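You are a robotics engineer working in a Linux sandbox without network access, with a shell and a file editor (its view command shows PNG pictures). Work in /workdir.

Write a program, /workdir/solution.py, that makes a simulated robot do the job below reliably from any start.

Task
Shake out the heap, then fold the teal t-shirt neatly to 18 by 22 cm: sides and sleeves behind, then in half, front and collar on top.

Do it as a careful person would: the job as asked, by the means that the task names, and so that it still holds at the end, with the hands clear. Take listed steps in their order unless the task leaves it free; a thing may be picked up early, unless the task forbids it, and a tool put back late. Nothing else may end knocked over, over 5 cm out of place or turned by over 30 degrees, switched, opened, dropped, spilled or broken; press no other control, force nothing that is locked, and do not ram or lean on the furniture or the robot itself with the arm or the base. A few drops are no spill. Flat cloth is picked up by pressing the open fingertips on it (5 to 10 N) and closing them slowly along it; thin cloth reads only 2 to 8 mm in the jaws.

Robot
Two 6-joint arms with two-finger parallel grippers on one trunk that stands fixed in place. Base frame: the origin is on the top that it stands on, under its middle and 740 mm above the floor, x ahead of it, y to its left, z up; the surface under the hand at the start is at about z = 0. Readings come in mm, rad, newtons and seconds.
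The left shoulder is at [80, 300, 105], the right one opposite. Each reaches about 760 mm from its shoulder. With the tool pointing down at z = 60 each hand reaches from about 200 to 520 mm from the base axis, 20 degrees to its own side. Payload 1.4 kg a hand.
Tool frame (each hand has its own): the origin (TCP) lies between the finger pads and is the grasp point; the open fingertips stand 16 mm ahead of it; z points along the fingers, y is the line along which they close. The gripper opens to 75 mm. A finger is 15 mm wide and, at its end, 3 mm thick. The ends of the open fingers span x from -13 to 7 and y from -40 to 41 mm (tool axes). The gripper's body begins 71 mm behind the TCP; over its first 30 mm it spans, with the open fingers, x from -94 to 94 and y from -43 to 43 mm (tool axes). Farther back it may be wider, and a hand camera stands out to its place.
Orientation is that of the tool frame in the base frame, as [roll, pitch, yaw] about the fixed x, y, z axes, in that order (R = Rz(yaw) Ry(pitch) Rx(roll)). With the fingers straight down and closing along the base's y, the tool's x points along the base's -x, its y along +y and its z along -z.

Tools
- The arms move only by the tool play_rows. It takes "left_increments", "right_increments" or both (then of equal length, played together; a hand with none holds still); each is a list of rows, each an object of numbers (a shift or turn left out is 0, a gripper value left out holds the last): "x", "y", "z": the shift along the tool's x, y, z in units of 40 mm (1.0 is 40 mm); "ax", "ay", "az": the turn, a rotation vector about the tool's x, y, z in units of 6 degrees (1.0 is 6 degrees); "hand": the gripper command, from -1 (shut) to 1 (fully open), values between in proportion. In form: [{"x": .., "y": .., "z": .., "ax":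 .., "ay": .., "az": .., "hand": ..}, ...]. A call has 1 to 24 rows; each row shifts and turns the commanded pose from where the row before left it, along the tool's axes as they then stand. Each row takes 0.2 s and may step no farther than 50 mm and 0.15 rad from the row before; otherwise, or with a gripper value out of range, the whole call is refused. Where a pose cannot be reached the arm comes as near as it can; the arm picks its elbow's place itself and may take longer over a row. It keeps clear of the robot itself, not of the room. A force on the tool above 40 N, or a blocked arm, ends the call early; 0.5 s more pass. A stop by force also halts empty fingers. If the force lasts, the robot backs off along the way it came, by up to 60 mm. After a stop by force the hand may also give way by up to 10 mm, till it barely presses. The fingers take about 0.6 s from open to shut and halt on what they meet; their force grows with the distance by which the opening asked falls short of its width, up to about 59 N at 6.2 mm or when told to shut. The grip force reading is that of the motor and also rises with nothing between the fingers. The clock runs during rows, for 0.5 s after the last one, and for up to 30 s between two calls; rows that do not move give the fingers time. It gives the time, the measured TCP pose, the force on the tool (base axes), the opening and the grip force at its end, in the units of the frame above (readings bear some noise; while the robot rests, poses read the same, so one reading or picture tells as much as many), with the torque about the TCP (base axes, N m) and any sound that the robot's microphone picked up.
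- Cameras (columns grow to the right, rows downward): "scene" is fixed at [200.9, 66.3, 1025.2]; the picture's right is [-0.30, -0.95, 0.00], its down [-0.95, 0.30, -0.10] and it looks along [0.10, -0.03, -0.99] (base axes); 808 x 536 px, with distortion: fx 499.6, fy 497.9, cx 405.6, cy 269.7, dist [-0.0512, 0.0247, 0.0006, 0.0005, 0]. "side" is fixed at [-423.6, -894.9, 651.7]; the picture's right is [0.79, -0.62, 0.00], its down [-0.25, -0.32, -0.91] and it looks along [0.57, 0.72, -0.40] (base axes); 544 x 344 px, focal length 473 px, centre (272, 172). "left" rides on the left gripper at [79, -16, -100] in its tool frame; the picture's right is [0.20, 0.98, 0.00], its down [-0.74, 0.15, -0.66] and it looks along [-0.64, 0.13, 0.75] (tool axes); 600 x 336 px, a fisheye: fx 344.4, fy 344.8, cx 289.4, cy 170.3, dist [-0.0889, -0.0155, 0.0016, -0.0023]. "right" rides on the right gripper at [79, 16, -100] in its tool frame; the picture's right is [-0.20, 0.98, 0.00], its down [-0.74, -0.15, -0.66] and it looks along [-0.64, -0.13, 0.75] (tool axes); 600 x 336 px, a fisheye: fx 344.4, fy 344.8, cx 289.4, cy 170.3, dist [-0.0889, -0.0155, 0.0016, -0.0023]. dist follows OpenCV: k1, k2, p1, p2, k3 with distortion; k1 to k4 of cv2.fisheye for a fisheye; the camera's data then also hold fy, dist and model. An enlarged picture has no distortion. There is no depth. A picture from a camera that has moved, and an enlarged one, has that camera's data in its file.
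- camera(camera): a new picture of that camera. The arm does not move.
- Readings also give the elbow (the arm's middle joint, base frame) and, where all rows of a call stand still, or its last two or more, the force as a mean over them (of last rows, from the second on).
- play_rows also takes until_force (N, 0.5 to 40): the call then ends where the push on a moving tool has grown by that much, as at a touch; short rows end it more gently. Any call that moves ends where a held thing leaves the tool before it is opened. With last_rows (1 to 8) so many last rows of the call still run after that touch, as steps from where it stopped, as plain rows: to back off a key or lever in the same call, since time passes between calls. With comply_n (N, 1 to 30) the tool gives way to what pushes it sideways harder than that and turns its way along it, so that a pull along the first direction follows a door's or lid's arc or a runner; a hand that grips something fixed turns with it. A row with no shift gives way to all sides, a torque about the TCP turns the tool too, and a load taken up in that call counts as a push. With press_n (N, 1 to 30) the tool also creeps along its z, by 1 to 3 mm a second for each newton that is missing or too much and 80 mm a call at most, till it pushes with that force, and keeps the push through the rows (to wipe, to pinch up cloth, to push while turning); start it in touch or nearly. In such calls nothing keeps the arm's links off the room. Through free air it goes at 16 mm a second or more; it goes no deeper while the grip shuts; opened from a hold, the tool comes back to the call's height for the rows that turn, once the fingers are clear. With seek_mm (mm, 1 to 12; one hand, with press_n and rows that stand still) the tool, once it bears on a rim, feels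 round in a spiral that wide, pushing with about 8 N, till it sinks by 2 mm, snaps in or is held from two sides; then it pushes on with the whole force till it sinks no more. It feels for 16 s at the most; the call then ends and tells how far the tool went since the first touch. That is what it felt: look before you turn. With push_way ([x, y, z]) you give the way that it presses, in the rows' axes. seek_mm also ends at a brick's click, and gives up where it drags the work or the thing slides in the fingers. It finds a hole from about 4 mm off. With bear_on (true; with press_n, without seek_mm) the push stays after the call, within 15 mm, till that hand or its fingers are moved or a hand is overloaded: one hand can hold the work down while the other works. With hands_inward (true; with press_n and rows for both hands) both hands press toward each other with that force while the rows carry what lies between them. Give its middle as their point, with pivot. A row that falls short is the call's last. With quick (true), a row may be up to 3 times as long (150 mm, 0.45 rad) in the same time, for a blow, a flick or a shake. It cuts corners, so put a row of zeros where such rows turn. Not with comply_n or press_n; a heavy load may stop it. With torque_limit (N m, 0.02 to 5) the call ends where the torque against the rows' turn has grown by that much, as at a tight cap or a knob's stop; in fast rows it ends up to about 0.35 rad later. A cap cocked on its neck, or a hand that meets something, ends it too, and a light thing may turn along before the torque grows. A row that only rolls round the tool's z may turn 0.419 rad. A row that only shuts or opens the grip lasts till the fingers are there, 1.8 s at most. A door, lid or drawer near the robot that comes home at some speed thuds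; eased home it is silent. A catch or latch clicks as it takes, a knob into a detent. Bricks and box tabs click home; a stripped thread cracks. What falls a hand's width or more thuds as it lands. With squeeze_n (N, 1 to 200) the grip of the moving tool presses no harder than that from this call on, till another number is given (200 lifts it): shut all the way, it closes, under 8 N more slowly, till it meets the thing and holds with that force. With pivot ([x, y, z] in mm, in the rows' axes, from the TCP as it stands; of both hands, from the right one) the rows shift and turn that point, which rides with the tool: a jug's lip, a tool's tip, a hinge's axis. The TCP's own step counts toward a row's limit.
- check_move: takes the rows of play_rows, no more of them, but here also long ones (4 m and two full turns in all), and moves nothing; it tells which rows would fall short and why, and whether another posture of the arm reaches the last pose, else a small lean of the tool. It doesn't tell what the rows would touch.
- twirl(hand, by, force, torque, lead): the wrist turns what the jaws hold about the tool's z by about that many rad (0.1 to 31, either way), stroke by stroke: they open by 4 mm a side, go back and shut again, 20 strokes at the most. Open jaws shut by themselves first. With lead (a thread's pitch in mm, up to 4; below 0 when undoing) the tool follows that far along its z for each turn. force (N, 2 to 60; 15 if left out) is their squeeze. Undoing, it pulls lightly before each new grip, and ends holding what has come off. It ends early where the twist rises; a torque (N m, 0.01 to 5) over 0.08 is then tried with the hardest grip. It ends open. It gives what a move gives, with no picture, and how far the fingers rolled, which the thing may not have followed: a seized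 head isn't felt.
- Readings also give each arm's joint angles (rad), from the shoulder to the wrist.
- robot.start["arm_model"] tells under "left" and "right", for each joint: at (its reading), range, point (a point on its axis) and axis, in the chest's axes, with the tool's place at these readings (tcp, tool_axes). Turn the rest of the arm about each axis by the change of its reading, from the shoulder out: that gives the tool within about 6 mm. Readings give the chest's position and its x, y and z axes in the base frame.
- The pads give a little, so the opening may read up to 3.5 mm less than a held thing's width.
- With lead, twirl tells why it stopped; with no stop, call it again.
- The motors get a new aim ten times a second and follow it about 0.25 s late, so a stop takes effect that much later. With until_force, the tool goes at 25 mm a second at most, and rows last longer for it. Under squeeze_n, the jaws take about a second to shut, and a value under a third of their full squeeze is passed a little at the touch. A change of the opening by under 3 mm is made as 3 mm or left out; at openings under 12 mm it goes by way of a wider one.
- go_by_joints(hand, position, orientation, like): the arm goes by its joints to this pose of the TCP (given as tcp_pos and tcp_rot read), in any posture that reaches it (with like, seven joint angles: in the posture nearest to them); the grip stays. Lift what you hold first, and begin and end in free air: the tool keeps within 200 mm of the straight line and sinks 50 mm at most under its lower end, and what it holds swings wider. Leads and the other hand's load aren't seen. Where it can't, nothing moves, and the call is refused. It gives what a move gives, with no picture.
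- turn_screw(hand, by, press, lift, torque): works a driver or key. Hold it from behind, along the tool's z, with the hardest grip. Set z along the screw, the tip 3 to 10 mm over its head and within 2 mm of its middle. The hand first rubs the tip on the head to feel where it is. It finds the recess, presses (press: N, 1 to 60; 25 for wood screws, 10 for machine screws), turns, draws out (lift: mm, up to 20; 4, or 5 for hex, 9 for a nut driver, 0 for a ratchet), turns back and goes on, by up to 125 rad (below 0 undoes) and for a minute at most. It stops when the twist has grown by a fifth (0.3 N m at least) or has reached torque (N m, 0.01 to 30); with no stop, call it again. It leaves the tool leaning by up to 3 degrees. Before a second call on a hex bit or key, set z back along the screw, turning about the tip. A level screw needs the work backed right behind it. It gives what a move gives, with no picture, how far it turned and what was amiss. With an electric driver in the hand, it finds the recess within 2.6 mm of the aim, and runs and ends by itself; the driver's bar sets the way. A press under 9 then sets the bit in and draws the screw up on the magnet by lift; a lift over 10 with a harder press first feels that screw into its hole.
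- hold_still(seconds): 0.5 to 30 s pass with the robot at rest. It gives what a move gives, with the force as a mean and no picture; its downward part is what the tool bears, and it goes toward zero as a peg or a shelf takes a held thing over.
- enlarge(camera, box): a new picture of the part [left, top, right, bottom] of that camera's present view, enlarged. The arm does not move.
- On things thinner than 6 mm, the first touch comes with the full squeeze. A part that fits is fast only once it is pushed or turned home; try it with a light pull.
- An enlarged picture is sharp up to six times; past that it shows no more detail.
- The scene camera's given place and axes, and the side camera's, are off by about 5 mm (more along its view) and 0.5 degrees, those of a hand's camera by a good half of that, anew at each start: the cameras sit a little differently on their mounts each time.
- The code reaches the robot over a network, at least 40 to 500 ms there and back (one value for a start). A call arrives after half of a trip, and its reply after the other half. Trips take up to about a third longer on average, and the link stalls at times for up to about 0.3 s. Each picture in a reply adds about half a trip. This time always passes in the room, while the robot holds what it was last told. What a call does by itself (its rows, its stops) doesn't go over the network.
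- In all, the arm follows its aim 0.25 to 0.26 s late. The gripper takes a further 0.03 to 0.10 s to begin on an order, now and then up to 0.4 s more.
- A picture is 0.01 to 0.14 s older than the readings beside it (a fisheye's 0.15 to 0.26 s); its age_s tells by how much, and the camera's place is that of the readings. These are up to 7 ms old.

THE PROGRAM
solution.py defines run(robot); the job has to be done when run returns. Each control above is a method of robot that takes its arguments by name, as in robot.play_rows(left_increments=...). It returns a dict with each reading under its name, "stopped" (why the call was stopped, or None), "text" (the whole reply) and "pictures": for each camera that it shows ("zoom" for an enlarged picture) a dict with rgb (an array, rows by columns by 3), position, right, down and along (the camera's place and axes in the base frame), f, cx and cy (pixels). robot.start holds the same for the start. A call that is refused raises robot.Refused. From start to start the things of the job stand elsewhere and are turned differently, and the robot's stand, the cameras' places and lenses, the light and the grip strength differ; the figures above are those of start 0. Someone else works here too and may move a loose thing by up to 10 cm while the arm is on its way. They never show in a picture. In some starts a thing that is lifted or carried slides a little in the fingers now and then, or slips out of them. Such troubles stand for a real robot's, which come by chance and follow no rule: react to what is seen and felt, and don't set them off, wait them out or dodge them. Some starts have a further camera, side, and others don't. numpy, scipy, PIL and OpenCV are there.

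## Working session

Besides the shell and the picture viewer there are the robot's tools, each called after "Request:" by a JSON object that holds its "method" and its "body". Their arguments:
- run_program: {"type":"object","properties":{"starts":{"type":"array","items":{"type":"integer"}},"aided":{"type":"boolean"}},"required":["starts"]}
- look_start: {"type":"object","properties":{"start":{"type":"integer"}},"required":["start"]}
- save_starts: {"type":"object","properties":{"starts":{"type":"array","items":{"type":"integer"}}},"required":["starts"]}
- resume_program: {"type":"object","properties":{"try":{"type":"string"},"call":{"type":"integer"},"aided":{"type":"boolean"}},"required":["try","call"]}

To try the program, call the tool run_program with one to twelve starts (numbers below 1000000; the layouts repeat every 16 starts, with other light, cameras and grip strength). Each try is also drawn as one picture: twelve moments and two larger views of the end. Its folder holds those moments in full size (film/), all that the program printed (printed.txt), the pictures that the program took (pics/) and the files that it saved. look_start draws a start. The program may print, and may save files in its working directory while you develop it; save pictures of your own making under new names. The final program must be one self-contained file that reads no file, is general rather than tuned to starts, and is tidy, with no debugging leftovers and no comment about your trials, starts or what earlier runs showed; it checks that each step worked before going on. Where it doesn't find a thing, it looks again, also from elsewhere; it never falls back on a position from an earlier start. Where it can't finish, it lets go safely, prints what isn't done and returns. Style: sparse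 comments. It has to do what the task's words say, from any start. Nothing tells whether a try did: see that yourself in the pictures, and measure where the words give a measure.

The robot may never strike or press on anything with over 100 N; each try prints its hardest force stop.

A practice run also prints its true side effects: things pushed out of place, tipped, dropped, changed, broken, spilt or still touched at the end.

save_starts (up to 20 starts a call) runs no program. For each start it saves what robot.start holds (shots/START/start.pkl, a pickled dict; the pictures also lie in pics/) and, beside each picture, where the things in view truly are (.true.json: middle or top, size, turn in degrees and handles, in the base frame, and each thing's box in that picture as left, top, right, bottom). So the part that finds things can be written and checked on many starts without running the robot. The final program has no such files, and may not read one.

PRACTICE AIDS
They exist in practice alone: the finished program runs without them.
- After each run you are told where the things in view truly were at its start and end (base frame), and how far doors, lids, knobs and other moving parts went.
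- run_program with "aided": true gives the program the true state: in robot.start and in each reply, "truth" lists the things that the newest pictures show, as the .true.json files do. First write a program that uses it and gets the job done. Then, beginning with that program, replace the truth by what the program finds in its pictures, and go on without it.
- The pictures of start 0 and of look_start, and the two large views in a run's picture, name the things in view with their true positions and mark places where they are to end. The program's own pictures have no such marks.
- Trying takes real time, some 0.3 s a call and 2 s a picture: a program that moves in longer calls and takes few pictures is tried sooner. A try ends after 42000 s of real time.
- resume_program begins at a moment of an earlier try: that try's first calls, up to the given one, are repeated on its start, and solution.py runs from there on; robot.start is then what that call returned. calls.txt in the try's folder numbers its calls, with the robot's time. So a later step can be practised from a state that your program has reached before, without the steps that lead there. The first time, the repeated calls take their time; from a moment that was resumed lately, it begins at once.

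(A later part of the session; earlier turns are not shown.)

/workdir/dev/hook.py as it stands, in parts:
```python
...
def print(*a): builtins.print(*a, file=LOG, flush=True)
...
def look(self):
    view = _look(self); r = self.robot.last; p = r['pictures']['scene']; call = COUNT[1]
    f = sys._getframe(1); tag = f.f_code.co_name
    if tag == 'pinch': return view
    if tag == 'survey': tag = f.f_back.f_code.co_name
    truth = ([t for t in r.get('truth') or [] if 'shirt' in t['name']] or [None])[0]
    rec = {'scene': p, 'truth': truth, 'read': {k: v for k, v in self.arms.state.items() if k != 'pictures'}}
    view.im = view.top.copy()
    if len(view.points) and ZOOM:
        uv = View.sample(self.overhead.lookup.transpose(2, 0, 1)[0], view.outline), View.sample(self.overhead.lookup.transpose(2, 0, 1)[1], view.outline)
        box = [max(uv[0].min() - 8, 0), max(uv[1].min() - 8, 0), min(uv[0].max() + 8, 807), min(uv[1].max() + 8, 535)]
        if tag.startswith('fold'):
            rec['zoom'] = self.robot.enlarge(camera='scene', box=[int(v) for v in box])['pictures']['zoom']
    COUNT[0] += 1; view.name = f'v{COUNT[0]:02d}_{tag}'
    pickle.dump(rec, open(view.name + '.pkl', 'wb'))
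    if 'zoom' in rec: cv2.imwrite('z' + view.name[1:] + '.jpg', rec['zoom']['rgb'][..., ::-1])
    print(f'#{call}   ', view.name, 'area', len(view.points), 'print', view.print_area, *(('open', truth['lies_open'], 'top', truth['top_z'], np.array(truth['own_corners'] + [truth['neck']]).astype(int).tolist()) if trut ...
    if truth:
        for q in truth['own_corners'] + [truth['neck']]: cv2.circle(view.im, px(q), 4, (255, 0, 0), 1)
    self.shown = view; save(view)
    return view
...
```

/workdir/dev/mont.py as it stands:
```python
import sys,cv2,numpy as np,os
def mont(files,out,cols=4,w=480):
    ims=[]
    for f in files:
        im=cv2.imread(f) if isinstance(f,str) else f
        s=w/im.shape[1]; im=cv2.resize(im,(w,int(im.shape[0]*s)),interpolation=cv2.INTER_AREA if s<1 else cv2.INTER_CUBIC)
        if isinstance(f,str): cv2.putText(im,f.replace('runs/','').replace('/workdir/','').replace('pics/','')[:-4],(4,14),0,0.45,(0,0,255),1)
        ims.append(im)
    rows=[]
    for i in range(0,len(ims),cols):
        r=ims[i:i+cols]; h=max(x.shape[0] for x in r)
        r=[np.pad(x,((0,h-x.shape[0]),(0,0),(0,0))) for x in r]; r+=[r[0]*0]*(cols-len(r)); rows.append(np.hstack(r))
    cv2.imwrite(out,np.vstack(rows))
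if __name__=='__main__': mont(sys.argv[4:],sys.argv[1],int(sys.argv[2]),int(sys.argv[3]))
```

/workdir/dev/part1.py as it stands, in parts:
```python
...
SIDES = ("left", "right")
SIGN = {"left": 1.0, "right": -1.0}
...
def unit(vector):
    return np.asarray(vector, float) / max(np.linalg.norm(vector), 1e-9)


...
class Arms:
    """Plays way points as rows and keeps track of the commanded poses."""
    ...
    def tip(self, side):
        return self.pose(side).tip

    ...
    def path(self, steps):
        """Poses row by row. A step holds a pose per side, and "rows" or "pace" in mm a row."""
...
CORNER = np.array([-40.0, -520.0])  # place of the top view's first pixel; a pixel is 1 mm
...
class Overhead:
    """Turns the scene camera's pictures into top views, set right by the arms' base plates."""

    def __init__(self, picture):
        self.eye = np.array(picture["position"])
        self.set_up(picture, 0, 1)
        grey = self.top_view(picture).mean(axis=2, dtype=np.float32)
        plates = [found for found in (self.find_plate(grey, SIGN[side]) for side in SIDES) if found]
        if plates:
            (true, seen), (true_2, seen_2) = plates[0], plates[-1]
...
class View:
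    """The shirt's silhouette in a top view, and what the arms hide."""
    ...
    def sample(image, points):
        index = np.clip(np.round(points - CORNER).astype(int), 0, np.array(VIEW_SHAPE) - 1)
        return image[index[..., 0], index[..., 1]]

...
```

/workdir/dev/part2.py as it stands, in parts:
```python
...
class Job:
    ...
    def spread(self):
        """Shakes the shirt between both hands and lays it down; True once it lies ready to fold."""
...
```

View /workdir/dev/m.png

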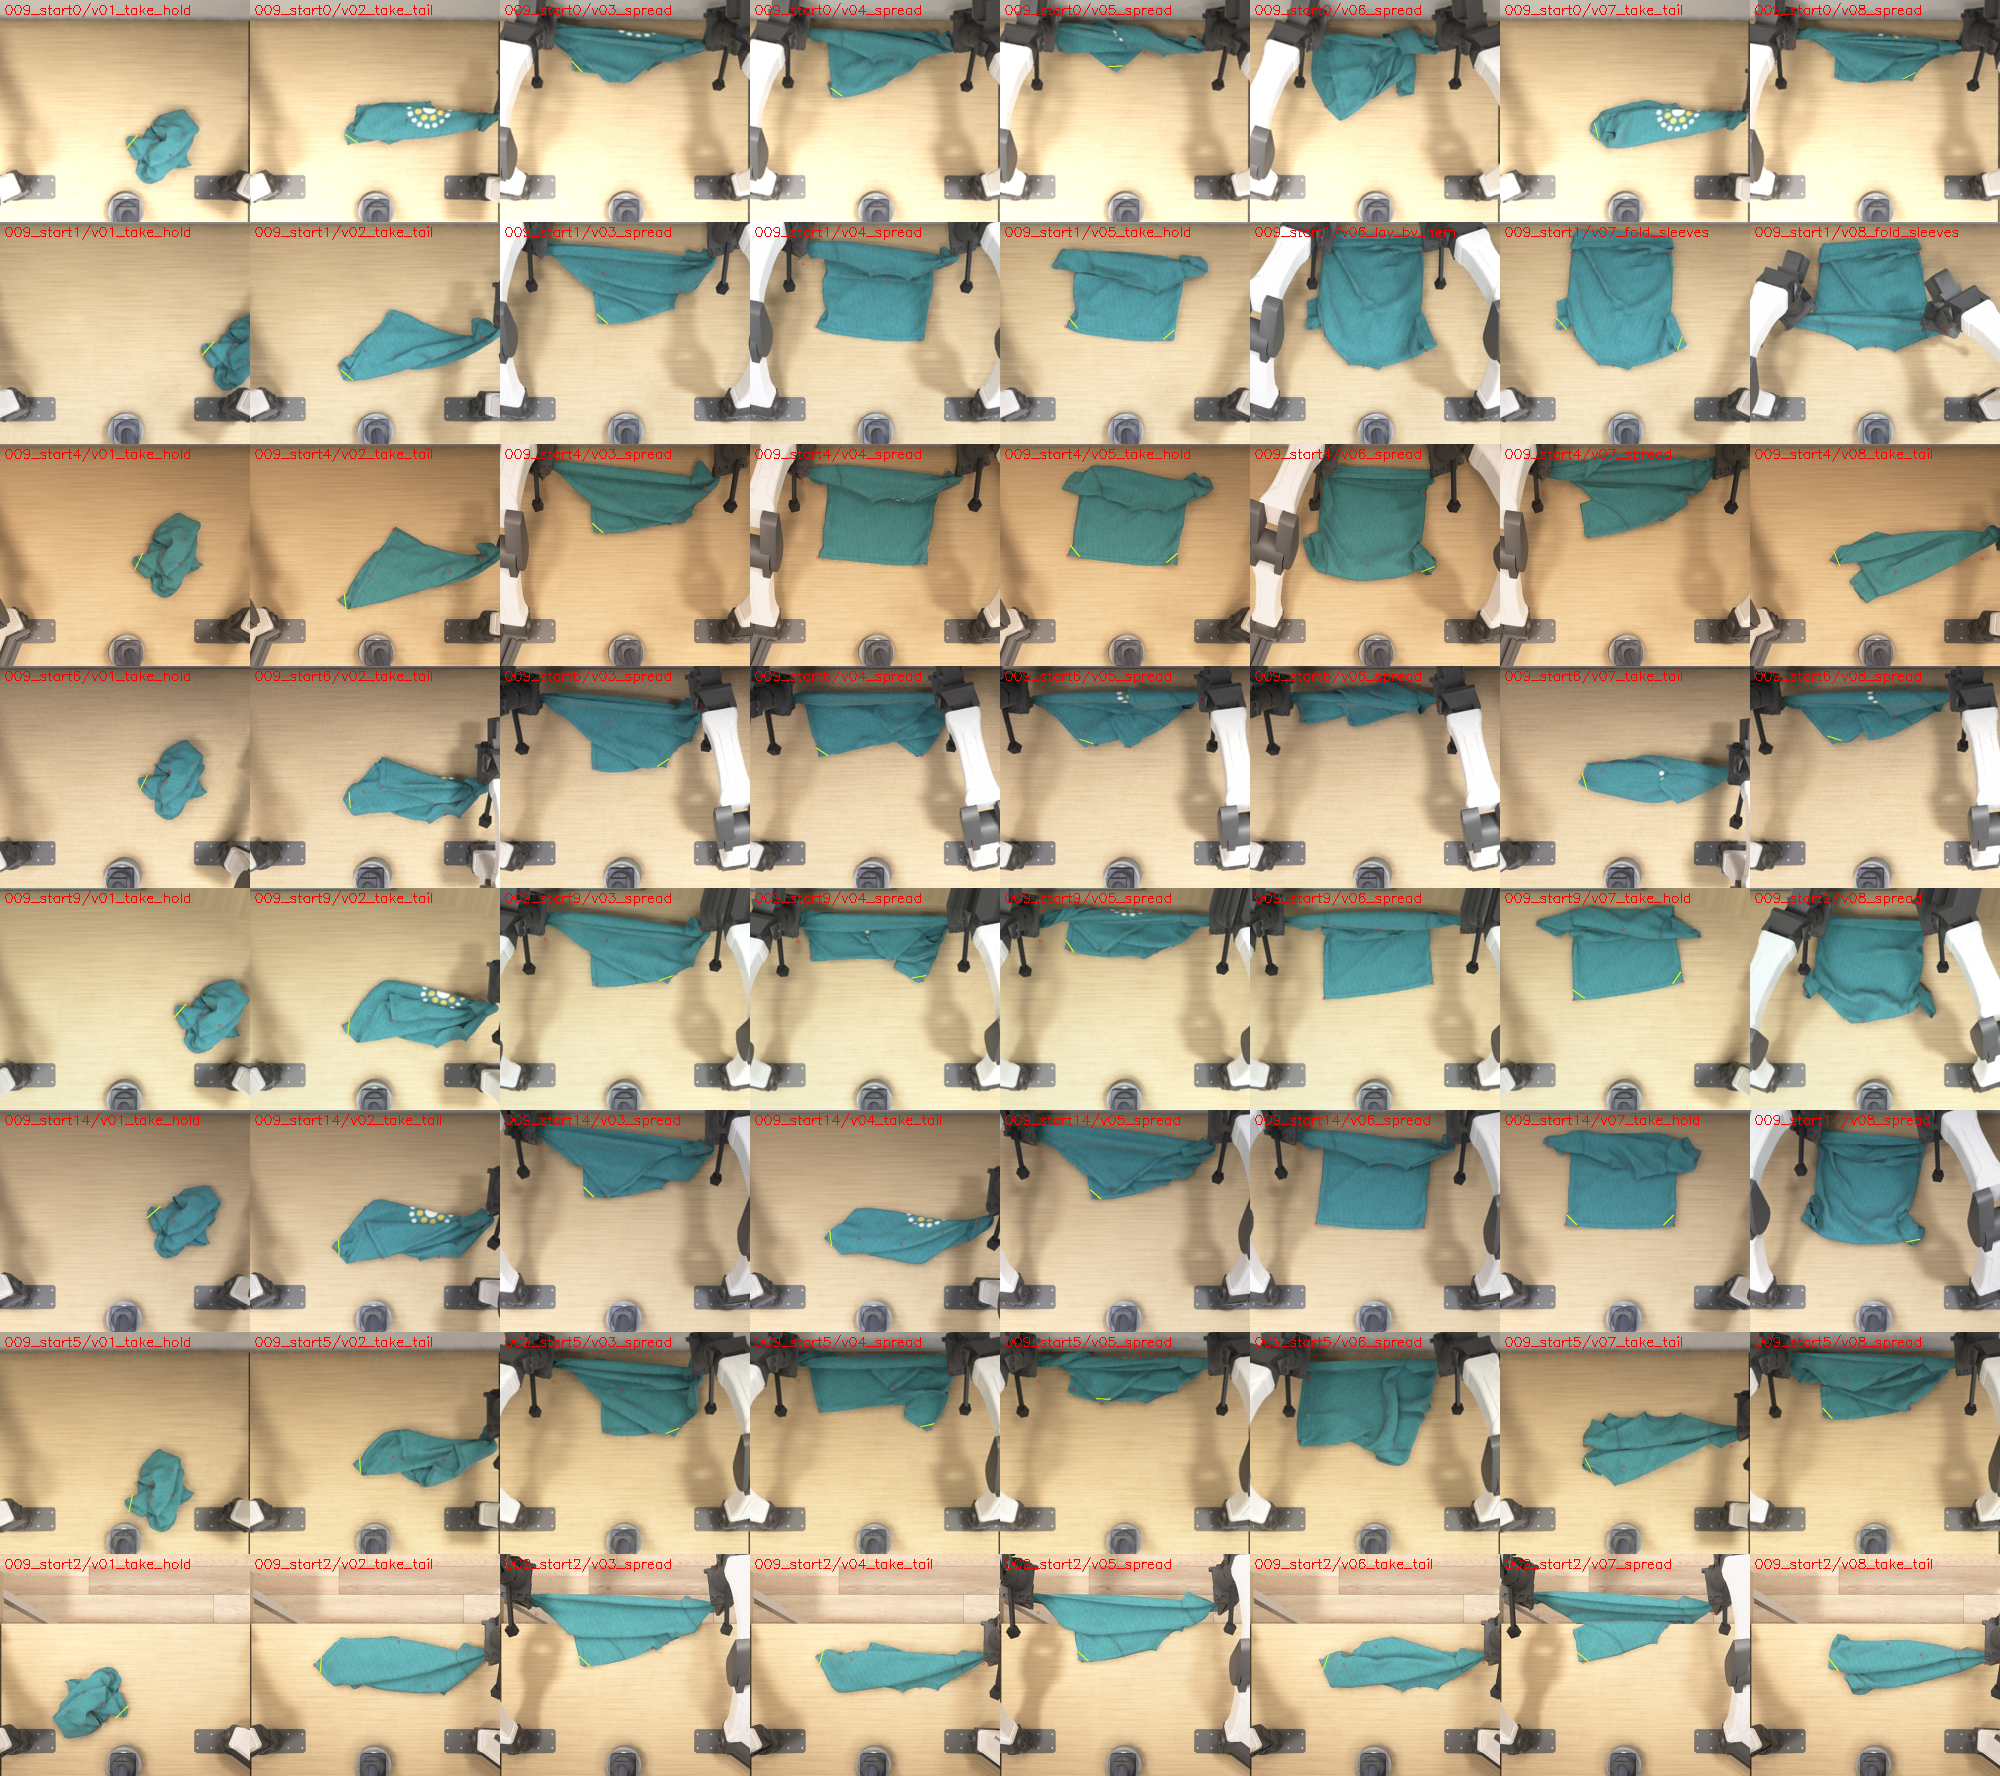

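```bash
cd /workdir; python3 dev/mont.py dev/m.png 3 620 runs/009_start1/v0[678]*.jpg runs/009_start4/v06*.jpg runs/009_start9/v08*.jpg runs/009_start14/v08*.jpg; ls runs/009_start1/film runs/009_start1/pics | head -40; cat runs/009_start1/calls.txt | cut -c1-150 | sed -n '28,40p'
```

```text
runs/009_start1/film:
00_0s.png
01_5s.png
02_18s.png
03_33s.png
04_48s.png
05_59s.png
06_63s.png
07_74s.png
08_86s.png
09_93s.png
10_104s.png
11_109s.png

runs/009_start1/pics:
000_left.json
000_left.png
000_right.json
000_right.png
000_scene.json
000_scene.png
000_side.json
000_side.png
002_scene.json
002_scene.png
004_scene.json
004_scene.png
010_scene.json
010_scene.png
019_scene.json
019_scene.png
031_scene.json
031_scene.png
033_scene.json
033_scene.png
035_scene.json
035_scene.png
044_scene.json
044_scene.png
046_scene.json
28 65.8 s play_rows
29 66.2 s camera
30 68.1 s play_rows
31 74.0 s play_rows
32 76.8 s play_rows
33 78.0 s play_rows
34 84.4 s play_rows
35 85.5 s play_rows
36 85.8 s camera
37 89.1 s play_rows
38 89.5 s camera
39 90.1 s enlarge
40 92.8 s play_rows
```

View /workdir/dev/m.png

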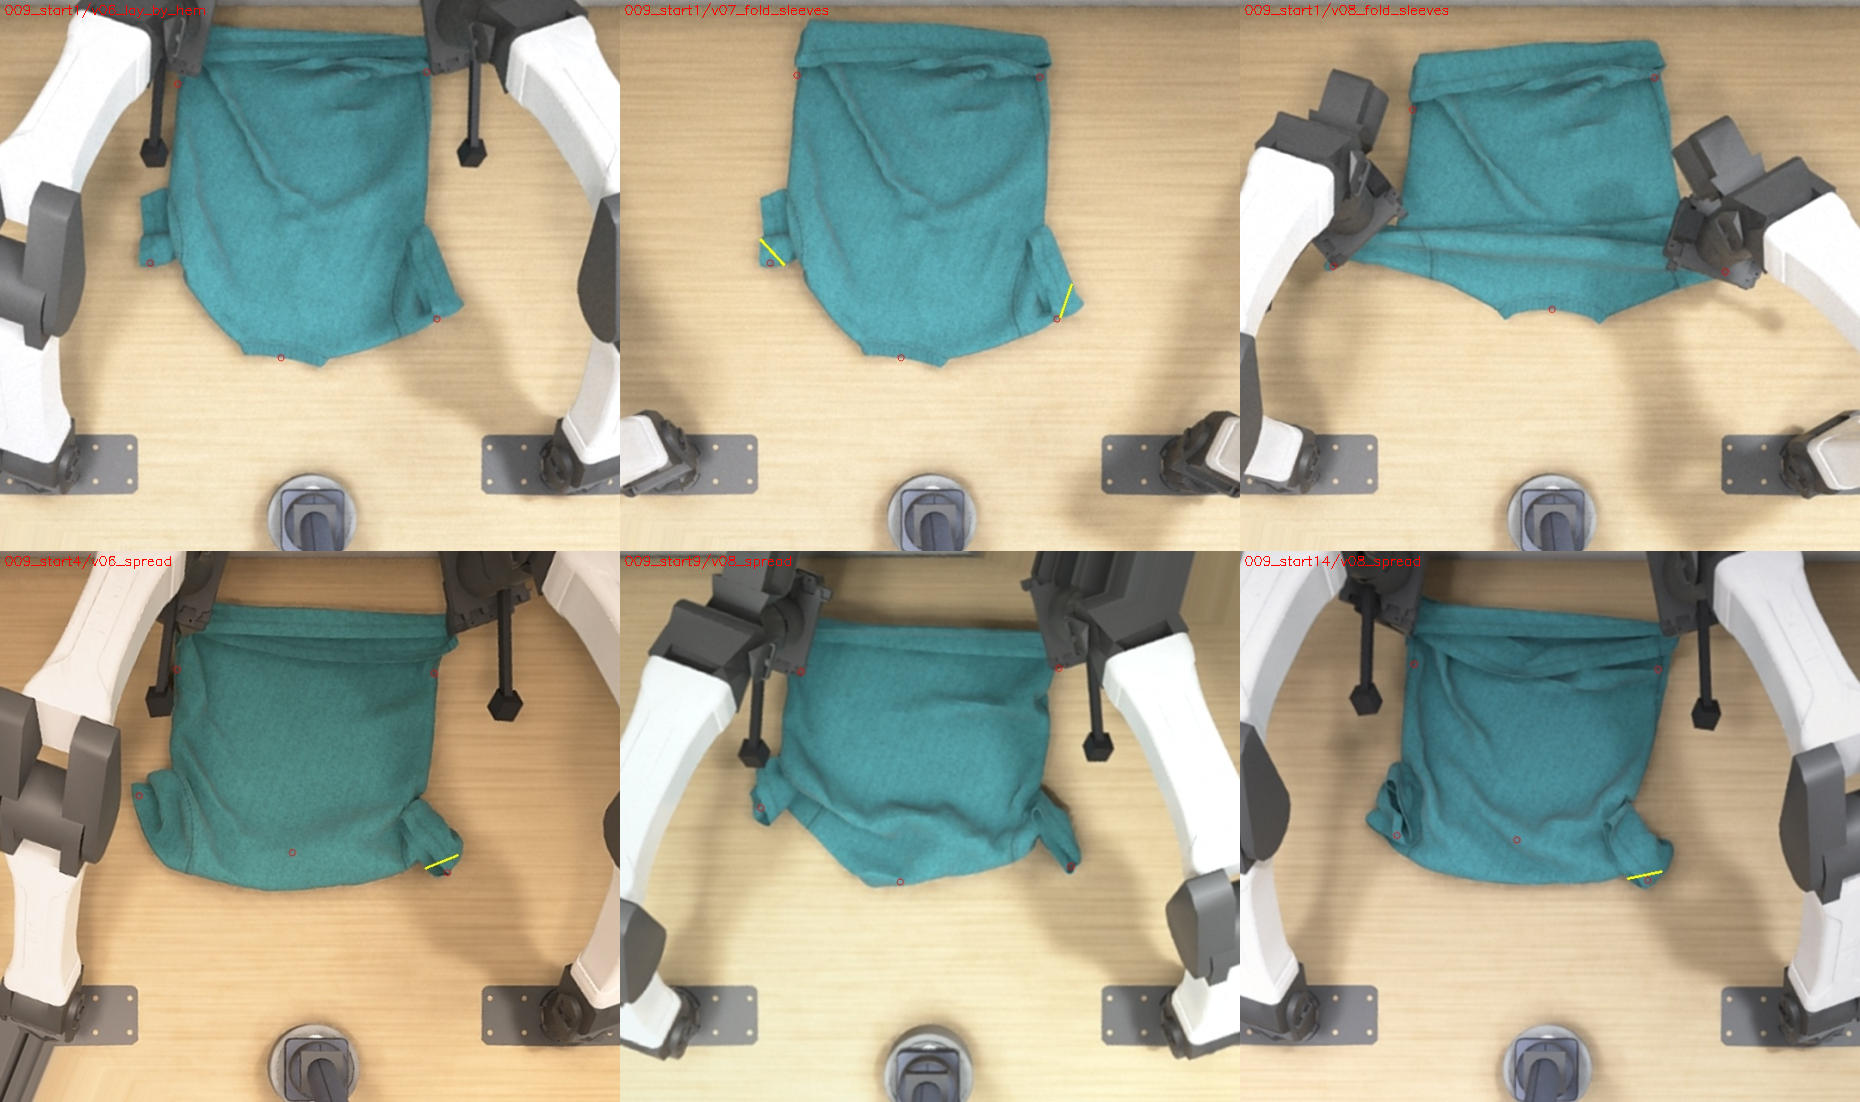

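View /workdir/runs/009_start1/film.png

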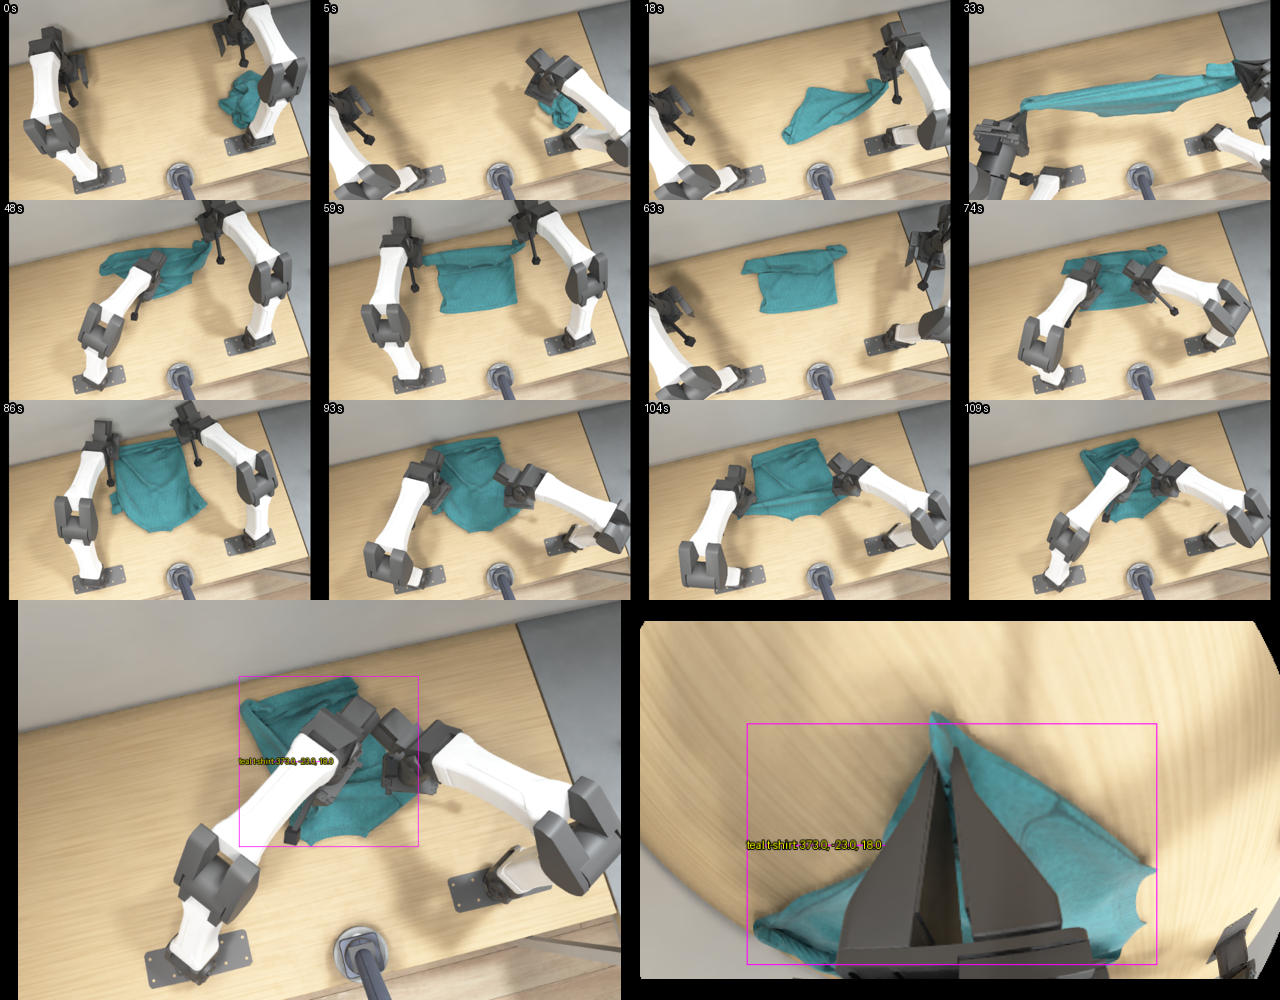

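```bash
cd /workdir; cat > /tmp/b.py <<'E'
import sys,time,glob; sys.path.insert(0,'dev')
from part1 import *
from mont import mont
import pickle,json
class R: pass
def px(p): return tuple((np.asarray(p)[:2]-CORNER)[::-1].astype(int))
def load(f):
    s=int(f.split('_start')[1].split('/')[0]); 
    if s not in O: O[s]=Overhead(pickle.load(open(f'shots/{s}/start.pkl','rb'))['pictures']['scene'])
    d=pickle.load(open(f,'rb')); r=R(); r.start=d['read']; A=Arms(r,590); return View(O[s],d['scene'],A),A,d
O={}
if __name__=='__main__':
  ims=[]
  for f in ['runs/007_start2/v03_lay0.pkl','runs/007_start0/v03_lay0.pkl','runs/009_start1/v08_fold_sleeves.pkl']+[f'runs/009_start{s}/v03_spread.pkl' for s in (6,9,5,0,14,2)]:
    v,A,d=load(f); im=v.top.copy()
    for q,t in zip(d['truth']['own_corners']+[d['truth']['neck']],'HhSsN'): cv2.circle(im,px(q),4,(255,0,0),-1)
    im=im[::-1,::-1,::-1][80:560,220:820].copy(); cv2.putText(im,f[5:-4],(5,20),0,0.6,(0,0,255),2); ims.append(im)
    print(f,d['truth']['own_corners'],d['truth']['neck'])
  mont(ims,'dev/m.png',3,600)
E
python3 /tmp/b.py
```

```text
runs/007_start2/v03_lay0.pkl [[414.0, 237.0, 18.0], [357.0, 81.0, 5.0], [449.0, -243.0, 19.0], [166.0, 115.0, 7.0]] [265.0, -121.0, 2.0]
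runs/007_start0/v03_lay0.pkl [[445.0, 235.0, 31.0], [388.0, 80.0, 2.0], [436.0, -214.0, 40.0], [210.0, 68.0, 1.0]] [308.0, -164.0, 2.0]
runs/009_start1/v08_fold_sleeves.pkl [[472.0, 159.0, 28.0], [509.0, -122.0, 27.0], [284.0, -204.0, 25.0], [290.0, 251.0, 21.0]] [240.0, -3.0, 5.0]
runs/009_start6/v03_spread.pkl [[493.0, 215.0, 65.0], [443.0, 50.0, 1.0], [487.0, -221.0, 51.0], [308.0, 79.0, 1.0]] [356.0, -148.0, 2.0]
runs/009_start9/v03_spread.pkl [[451.0, 228.0, 59.0], [449.0, 53.0, 2.0], [482.0, -220.0, 58.0], [323.0, 79.0, 1.0]] [352.0, -148.0, 2.0]
runs/009_start5/v03_spread.pkl [[457.0, 205.0, 70.0], [431.0, 10.0, 2.0], [491.0, -193.0, 47.0], [313.0, 48.0, 1.0]] [338.0, -176.0, 2.0]
runs/009_start0/v03_spread.pkl [[458.0, 222.0, 52.0], [369.0, 20.0, 2.0], [478.0, -210.0, 61.0], [399.0, 141.0, 1.0]] [420.0, -104.0, 2.0]
runs/009_start14/v03_spread.pkl [[483.0, 243.0, 64.0], [351.0, 54.0, 19.0], [481.0, -231.0, 57.0], [359.0, 103.0, 1.0]] [408.0, -138.0, 2.0]
runs/009_start2/v03_spread.pkl [[426.0, 255.0, 71.0], [499.0, 46.0, -127.0], [429.0, -259.0, 30.0], [278.0, 115.0, 1.0]] [342.0, -122.0, 2.0]
```

View /workdir/dev/m.png

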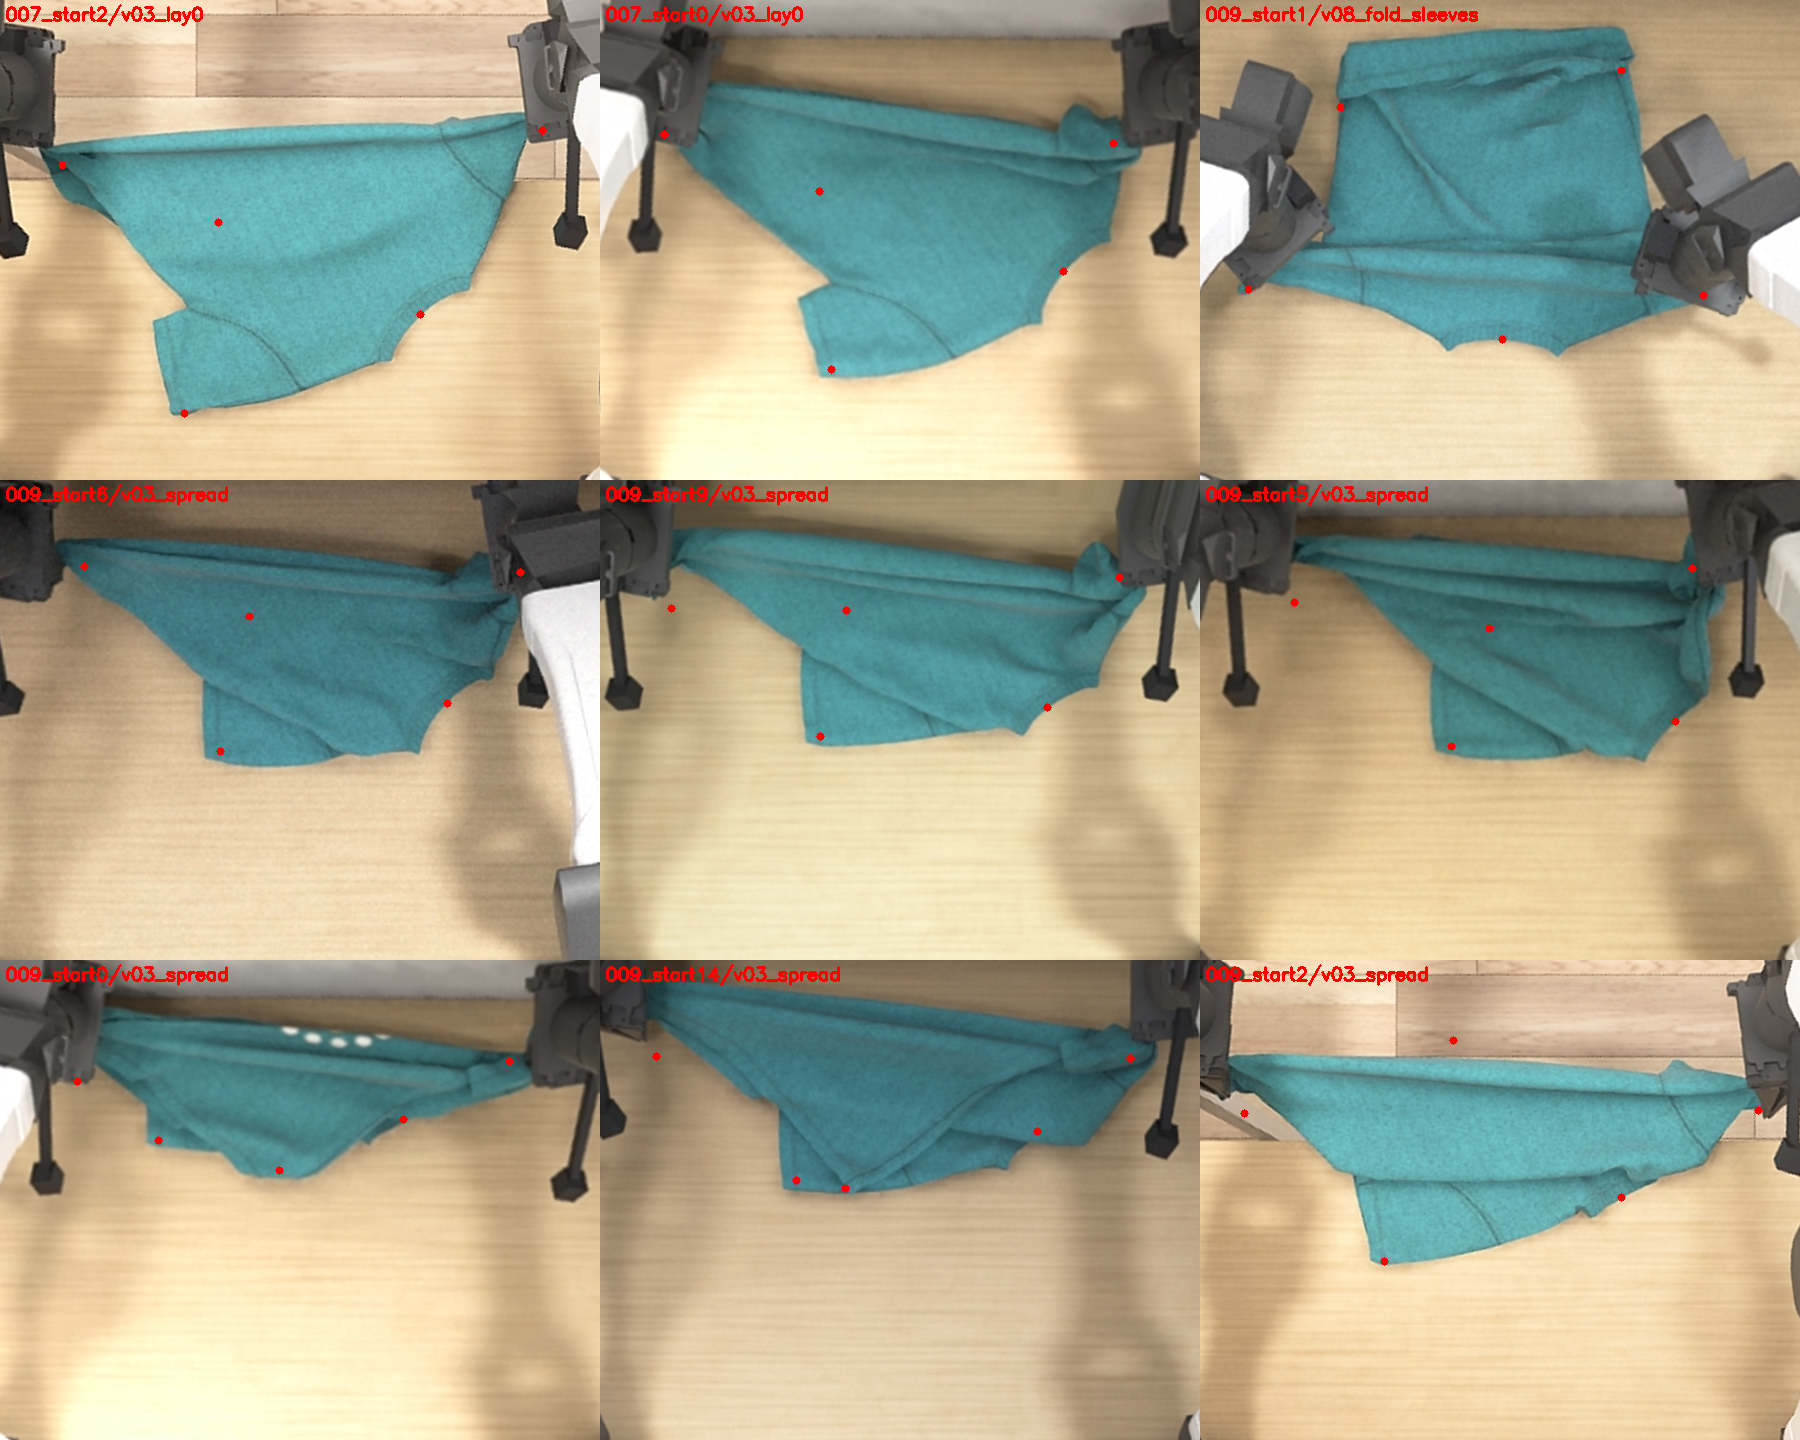

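```bash
cd /workdir; python3 - <<'E'
import re,glob
import numpy as np
rows=[]
for f in sorted(glob.glob('runs/009_*/log.txt')):
    L=[l for l in open(f) if re.match(r'#\d+ \[.*\] pinch ',l)]
    prev={}
    for l in L:
        t=float(re.search(r'\[([\d.]+)\|',l).group(1))
        for m in re.finditer(r'([lr]) \[([-\d ]+)\] e\[([-\d ]+)\] F\[([-\d ]+)\] o([\d.]+)',l):
            k=m.group(1); p,e,F=[np.array(m.group(i).split(),int) for i in (2,3,4)]; o=float(m.group(5))
            if o<20 and k in prev:
                q=prev.pop(k); rows.append((f[5:16],k,q[1],q[2][2],q[3][2],F[2],o,round(t-q[0],1)))
            else: prev[k]=(t,p,e,F)
print('misses'); [print(r) for r in rows if r[6]<0.5]
a=np.array([r[3:] for r in rows],float)
for F in range(0,14):
    s=a[a[:,1]==F]
    if len(s): print('Fz',F,'n',len(s),'miss',(s[:,3]<0.5).sum(),'lag',s[:,0].mean().round(1),'open',np.sort(s[:,3]),'slow',(s[:,4]>4).sum())
for lo,hi in ((0.5,2.2),(2.2,2.8),(2.8,3.5),(3.5,4.5),(4.5,20)):
    s=a[(a[:,3]>lo)&(a[:,3]<=hi)]; print(lo,hi,len(s),'slow',(s[:,4]>4).sum())
E
cat > /tmp/d.py <<'E'
import sys; sys.path.insert(0,'/tmp'); from b import *
D=[]
for f in sorted(glob.glob('runs/007_*/v*lay*.pkl')+glob.glob('runs/009_*/v*spread.pkl')):
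    v,A,d=load(f); C=np.array(d['truth']['own_corners']); held={}
    for k in SIDES:
        dist=np.linalg.norm(C-A.tip(k),axis=1); held[k]=int(dist.argmin()) if dist.min()<70 else -1
    hs=sorted(held.values())
    if hs in ([0,2],[1,3]) and len(v.points):
        S=C[5-hs[1]]; hem=[k for k in SIDES if held[k]<2][0]
        if np.hypot(*(v.outline-S[:2]).T).min()<25: D.append((f,v,A,S,hem))
        else: print('hidden',f)
print(len(D))
for sig in (12,18,25):
  sh=[0.5-v.sample(cv2.GaussianBlur(np.float32(v.cloth),(0,0),sig),v.outline) for f,v,*_ in D]
  for w in (300,600,1200):
    for wt in (0,0.35):
      for side in (0,0.2,0.4):
        bad=[];marg=[]
        for (f,v,A,S,hem),s in zip(D,sh):
            l,r=A.tip('left')[:2],A.tip('right')[:2]; al=unit(l-r); off=v.outline-(l+r)/2; dep=abs(off@[al[1],-al[0]]); t=off@al
            m=dep+wt*abs(t)+w*s+side*t*SIGN[hem]-300*(dep<0.55*dep.max())
            near=np.hypot(*(v.outline-S[:2]).T)<35; g=m[near].max()-m[~near].max(); marg.append(g)
            if g<0: bad.append(f[5:20])
        if len(bad)<=3: print(sig,w,wt,side,len(bad),np.round(np.sort(marg)[:6]),bad)
E
python3 /tmp/d.py
```

```text
misses
('009_start0/', 'l', array([400,  55,   3]), np.int64(8), np.int64(3), np.int64(2), 0.0, 1.2)
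('009_start14', 'l', array([363,  99,   2]), np.int64(7), np.int64(3), np.int64(1), 0.0, 1.3)
('009_start2/', 'l', array([291, 113,   2]), np.int64(7), np.int64(5), np.int64(2), 0.0, 1.2)
('009_start2/', 'l', array([303, 117,   2]), np.int64(7), np.int64(7), np.int64(4), 0.0, 1.0)
('009_start2/', 'l', array([302, 117,   2]), np.int64(7), np.int64(8), np.int64(5), 0.0, 0.9)
('009_start2/', 'l', array([337, 201,   1]), np.int64(6), np.int64(4), np.int64(3), 0.0, 1.0)
('009_start6/', 'l', array([390, 116,   2]), np.int64(7), np.int64(1), np.int64(0), 0.0, 1.2)
Fz 1 n 2 miss 1 lag 7.0 open [0.  2.4] slow 1
Fz 2 n 6 miss 0 lag 6.8 open [1.6 1.6 2.  2.2 3.2 4. ] slow 2
Fz 3 n 2 miss 2 lag 7.5 open [0. 0.] slow 0
Fz 4 n 9 miss 1 lag 6.7 open [0.  2.2 2.4 2.4 3.4 3.5 3.5 4.  4.1] slow 4
Fz 5 n 10 miss 1 lag 7.9 open [0.  1.6 1.8 2.3 2.6 2.7 3.2 3.4 3.5 3.8] slow 5
Fz 6 n 12 miss 0 lag 7.5 open [1.9 2.3 2.4 2.5 2.7 3.2 3.2 3.7 3.8 4.1 5.1 5.6] slow 10
Fz 7 n 16 miss 1 lag 7.7 open [0.  2.2 2.6 2.7 2.9 3.2 3.2 3.2 3.4 3.5 3.6 4.1 4.2 4.3 4.4 5.8] slow 9
Fz 8 n 20 miss 1 lag 7.5 open [0.  1.4 1.8 1.9 2.6 2.7 2.7 2.8 2.9 3.  3.  3.  3.  3.2 3.5 4.4 4.7 4.9
 5.1 6.8] slow 8
Fz 9 n 8 miss 0 lag 8.5 open [2.7 3.2 3.2 3.5 3.5 3.6 3.9 4.8] slow 6
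Fz 10 n 3 miss 0 lag 9.7 open [2.6 3.2 3.5] slow 2
Fz 11 n 2 miss 0 lag 10.0 open [2.2 5.3] slow 0
0.5 2.2 13 slow 1
2.2 2.8 18 slow 12
2.8 3.5 28 slow 17
3.5 4.5 15 slow 11
4.5 20 9 slow 6
35
12 300 0 0.2 3 [-48. -48. -15.  19.  21.  30.] ['009_start0/v05_', '009_start2/v09_', '009_start5/v05_']
12 300 0 0.4 3 [-68. -55. -33.  21.  40.  50.] ['009_start0/v05_', '009_start2/v09_', '009_start5/v05_']
12 300 0.35 0.4 3 [-102.  -68.  -64.    6.   31.   37.] ['009_start0/v05_', '009_start2/v09_', '009_start5/v05_']
12 600 0 0.2 3 [-91. -89. -15.  10.  34.  35.] ['009_start0/v05_', '009_start2/v09_', '009_start5/v05_']
12 600 0 0.4 3 [-99. -76. -33.  50.  55.  66.] ['009_start0/v05_', '009_start2/v09_', '009_start5/v05_']
12 600 0.35 0.4 3 [-111. -110.  -64.   21.   40.   59.] ['009_start0/v05_', '009_start2/v09_', '009_start5/v05_']
12 1200 0 0.4 3 [-185. -180.  -34.   31.   65.   65.] ['009_start0/v05_', '009_start2/v09_', '009_start5/v05_']
12 1200 0.35 0.4 3 [-198. -147.  -64.    3.   29.   56.] ['009_start0/v05_', '009_start2/v09_', '009_start5/v05_']
18 300 0 0.2 3 [-51. -49. -29.  22.  25.  29.] ['009_start0/v05_', '009_start2/v09_', '009_start5/v05_']
18 300 0 0.4 3 [-70. -58. -47.  20.  41.  54.] ['009_start0/v05_', '009_start2/v09_', '009_start5/v05_']
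18 300 0.35 0.4 3 [-103.  -77.  -70.    5.   37.   41.] ['009_start0/v05_', '009_start2/v09_', '009_start5/v05_']
18 600 0 0.2 3 [-97. -81. -43.  21.  46.  46.] ['009_start0/v05_', '009_start2/v09_', '009_start5/v05_']
18 600 0 0.4 3 [-104.  -79.  -61.   53.   62.   74.] ['009_start0/v05_', '009_start2/v09_', '009_start5/v05_']
18 600 0.35 0.4 3 [-116. -113.  -91.   33.   38.   69.] ['009_start0/v05_', '009_start2/v09_', '009_start5/v05_']
18 1200 0 0.2 3 [-189. -184.  -71.   13.   45.   54.] ['009_start0/v05_', '009_start2/v09_', '009_start5/v05_']
18 1200 0 0.4 3 [-196. -165.  -89.   54.   86.   87.] ['009_start0/v05_', '009_start2/v09_', '009_start5/v05_']
18 1200 0.35 0.4 3 [-209. -133. -119.   26.   31.   79.] ['009_start0/v05_', '009_start2/v09_', '009_start5/v05_']
25 300 0 0.2 3 [-49. -49. -45.  18.  21.  30.] ['009_start0/v05_', '009_start2/v09_', '009_start5/v05_']
25 300 0 0.4 3 [-69. -62. -56.   9.  40.  53.] ['009_start0/v05_', '009_start2/v09_', '009_start5/v05_']
25 300 0.35 0.2 3 [-84. -75. -62.   1.   2.  43.] ['009_start0/v05_', '009_start2/v09_', '009_start5/v05_']
25 600 0 0.2 3 [-94. -74. -59.  32.  40.  55.] ['009_start0/v05_', '009_start2/v09_', '009_start5/v05_']
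25 600 0 0.4 3 [-101.  -92.  -79.   31.   72.   74.] ['009_start0/v05_', '009_start2/v09_', '009_start5/v05_']
25 600 0.35 0.2 3 [-106. -105.  -94.    3.   24.   48.] ['009_start0/v05_', '009_start2/v09_', '009_start5/v05_']
25 600 0.35 0.4 3 [-123. -114. -113.   14.   43.   84.] ['009_start0/v05_', '009_start2/v09_', '009_start5/v05_']
25 1200 0 0.2 3 [-183. -134. -107.   34.   64.   75.] ['009_start0/v05_', '009_start2/v09_', '009_start5/v05_']
25 1200 0 0.4 3 [-190. -151.  -99.   75.   75.  106.] ['009_start0/v05_', '009_start2/v09_', '009_start5/v05_']
25 1200 0.35 0.2 3 [-195. -165. -114.    5.   57.   67.] ['009_start0/v05_', '009_start2/v09_', '009_start5/v05_']
25 1200 0.35 0.4 3 [-203. -182. -134.   46.   55.   58.] ['009_start0/v05_', '009_start2/v09_', '009_start5/v05_']
```

```bash
cd /workdir; for s in 0 6 2 9 4 14; do echo == $s; grep -E 'pressed|shut' runs/007_start$s/log.txt | sed -E 's/ \[ *[-0-9 ]+\] e\[[-0-9 ]+\]//g' | cut -c1-120 | head -8; done; grep -B1 -A1 -E '^#(6|11|19|27|31) .*pinch' runs/009_start4/log.txt | cut -c1-150
```

```text
== 0
[5.1|59] pressed(11) l F[2 1 0] o75.0 f0 | r F[-1  1  6] o49.9 f0
[6.6|114] shut(1) l F[2 0 1] o75.0 f0 | r F[ 1 -1  3] o4.1 f59
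[19.2|545] pressed(11) l F[0 0 8] o45.0 f0 | r F[0 1 0] o3.8 f59
[21.2|607] shut(1) l F[0 0 5] o2.2 f59 | r F[-1  0  0] o3.8 f59
[37.9|981] pressed(10) l F[ 1 -1  7] o39.6 f0 | r F[1 1 0] o3.8 f59
[39.1|1012] shut(1) l F[ 0 -2  6] o3.2 f59 | r F[2 2 1] o3.8 f59
[58.7|1414] pressed(11) l F[1 0 8] o39.5 f0 | r F[ 0 -1  9] o39.8 f0
[61.1|1498] shut(1) l F[ 0 -1  7] o3.4 f59 | r F[ 1 -1  9] o3.7 f59
== 6
[4.8|59] pressed(12) l F[1 1 0] o75.2 f0 | r F[1 2 7] o50.0 f0
[10.4|303] shut(1) l F[ 1  0 -1] o75.2 f0 | r F[2 1 6] o6.4 f26
[22.4|767] pressed(13) l F[0 0 8] o44.8 f0 | r F[0 0 1] o6.4 f24
[24.2|825] shut(1) l F[0 0 6] o3.2 f54 | r F[1 0 1] o6.4 f24
[38.0|1192] pressed(10) l F[1 0 8] o40.0 f0 | r F[2 2 0] o6.4 f24
[39.3|1230] shut(1) l F[0 0 6] o2.0 f54 | r F[3 2 0] o6.4 f24
[55.5|1811] pressed(10) l F[ 3 -1  1] o1.6 f54 | r F[ 2  1 10] o40.4 f0
[56.6|1846] shut(1) l F[ 2 -1  1] o1.6 f53 | r F[1 1 4] o1.6 f54
== 2
[4.4|40] pressed(11) l F[1 0 1] o75.0 f0 | r F[1 1 7] o49.9 f0
[6.4|114] shut(5) l F[0 0 1] o75.0 f0 | r F[1 1 3] o1.4 f59
[17.2|504] pressed(9) l F[0 0 4] o45.0 f0 | r F[0 0 0] o1.3 f59
[24.2|817] shut(5) l F[0 0 1] o2.7 f14 | r F[1 0 1] o1.3 f59
[38.4|1064] pressed(11) l F[ 2 -1 10] o39.8 f0 | r F[1 0 0] o1.1 f59
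[50.0|1282] shut(5) l F[ 0 -1  4] o2.6 f10 | r F[2 1 0] o1.1 f59
== 9
[4.8|45] pressed(10) l F[2 0 0] o75.1 f0 | r F[2 0 7] o50.0 f0
[12.3|287] shut(5) l F[ 1  0 -1] o75.1 f0 | r F[-1  1  4] o3.8 f12
[24.6|692] pressed(10) l F[ 0 -1 10] o45.1 f0 | r F[1 1 1] o3.8 f11
[32.2|913] shut(5) l F[ 0 -1  5] o3.0 f24 | r F[0 0 0] o3.8 f10
[47.7|1228] pressed(10) l F[2 1 7] o39.7 f1 | r F[4 1 0] o3.8 f10
[49.7|1271] shut(5) l F[ 0 -1  4] o3.0 f52 | r F[2 1 0] o3.8 f10
[66.4|1799] pressed(10) l F[-1 -1  9] o40.0 f0 | r F[2 1 0] o3.8 f11
[78.2|2140] shut(5) l F[0 1 6] o3.2 f12 | r F[1 1 0] o3.8 f10
== 4
[10.5|174] press+shut(17) l F[3 1 1] o75.0 f0 | r F[2 1 3] o3.9 f19
[23.9|595] press+shut(16) l F[ 0 -2  6] o2.9 f55 | r F[0 0 0] o3.6 f18
[42.7|1018] press+shut(15) l F[-1 -2  5] o3.5 f22 | r F[2 2 0] o3.6 f18
[63.4|1602] press+shut(15) l F[ 2 -1  0] o3.2 f21 | r F[ 1 -1  4] o4.0 f18
[86.7|2235] press+shut(16) l F[0 1 5] o6.8 f36 | r F[-2 -1  1] o3.5 f15
== 14
[10.6|314] press+shut(16) l F[2 1 1] o74.9 f0 | r F[ 0 -1 10] o6.4 f31
[22.8|812] press+shut(19) l F[-4  5 -2] o45.1 f0 | r F[0 1 0] o3.8 f60
[42.3|1115] press+shut(11) l F[1 0 0] o45.1 f0 | r F[-1 -1  3] o6.4 f8
[54.4|1434] press+shut(16) l F[2 0 1] o45.1 f0 | r F[ 5  0 14] o40.0 f0
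[70.0|1547] press+shut(16) l F[2 0 0] o45.1 f0 | r F[10  0 10] o40.3 f0
[88.8|1654] press+shut(20) l F[-1  2  0] o40.0 f0 | r F[0 0 3] o40.0 f0
#5 [5.9|60] pinch r [262 -38   3] e[0 1 8] F[0 0 7] o49.9
#6 [7.5|143] pinch r [264 -39   2] e[3 1 7] F[2 1 5] o3.2
#7 [11.9|360] take_tail r [258 195 549] e[-2 -5  9] F[-1 -2 -2] o3.2
--
#10 [18.5|567] pinch l [147  82   4] e[ 0 -4  9] F[ 0 -1  7] o45.0
#11 [20.4|625] pinch l [146  84   4] e[-2 -2  9] F[-1 -2  7] o4.2
#12 [23.6|714] stretch l [244 212 465] e[-1 -3 -5] F[ 1  1 -4] o4.0 | r [ 245 -212  473] e[0 3 3] F[ 1 -2 -2] o3.2
--
#18 [33.6|977] pinch l [357  75   3] e[-1 -4  8] F[1 0 6] o39.6
#19 [34.6|1004] pinch l [356  74   3] e[-1 -5  8] F[ 0 -1  5] o2.3
#20 [37.3|1069] stretch l [246 174 466] e[ 1 -2 -4] F[-1  0 -3] o2.3 | r [ 244 -176  469] e[-1  0 -1] F[ 1 -1  0] o3.2
--
#30 [51.5|1294] pinch l [293 141   2] e[ 1 -3  7] F[1 0 8] o39.6 | r [ 272 -133    3] e[1 2 8] F[0 1 8] o40.0
#31 [57.1|1440] pinch l [291 139   3] e[-1 -5  8] F[ 1 -1  6] o3.0 | r [ 272 -133    3] e[1 2 8] F[-1 -2  5] o2.7
#32 [59.4|1493] stretch l [244 138 465] e[-1 -4 -5] F[ 2  1 -4] o3.0 | r [ 246 -140  464] e[ 1  1 -6] F[0 1 2] o2.6
```

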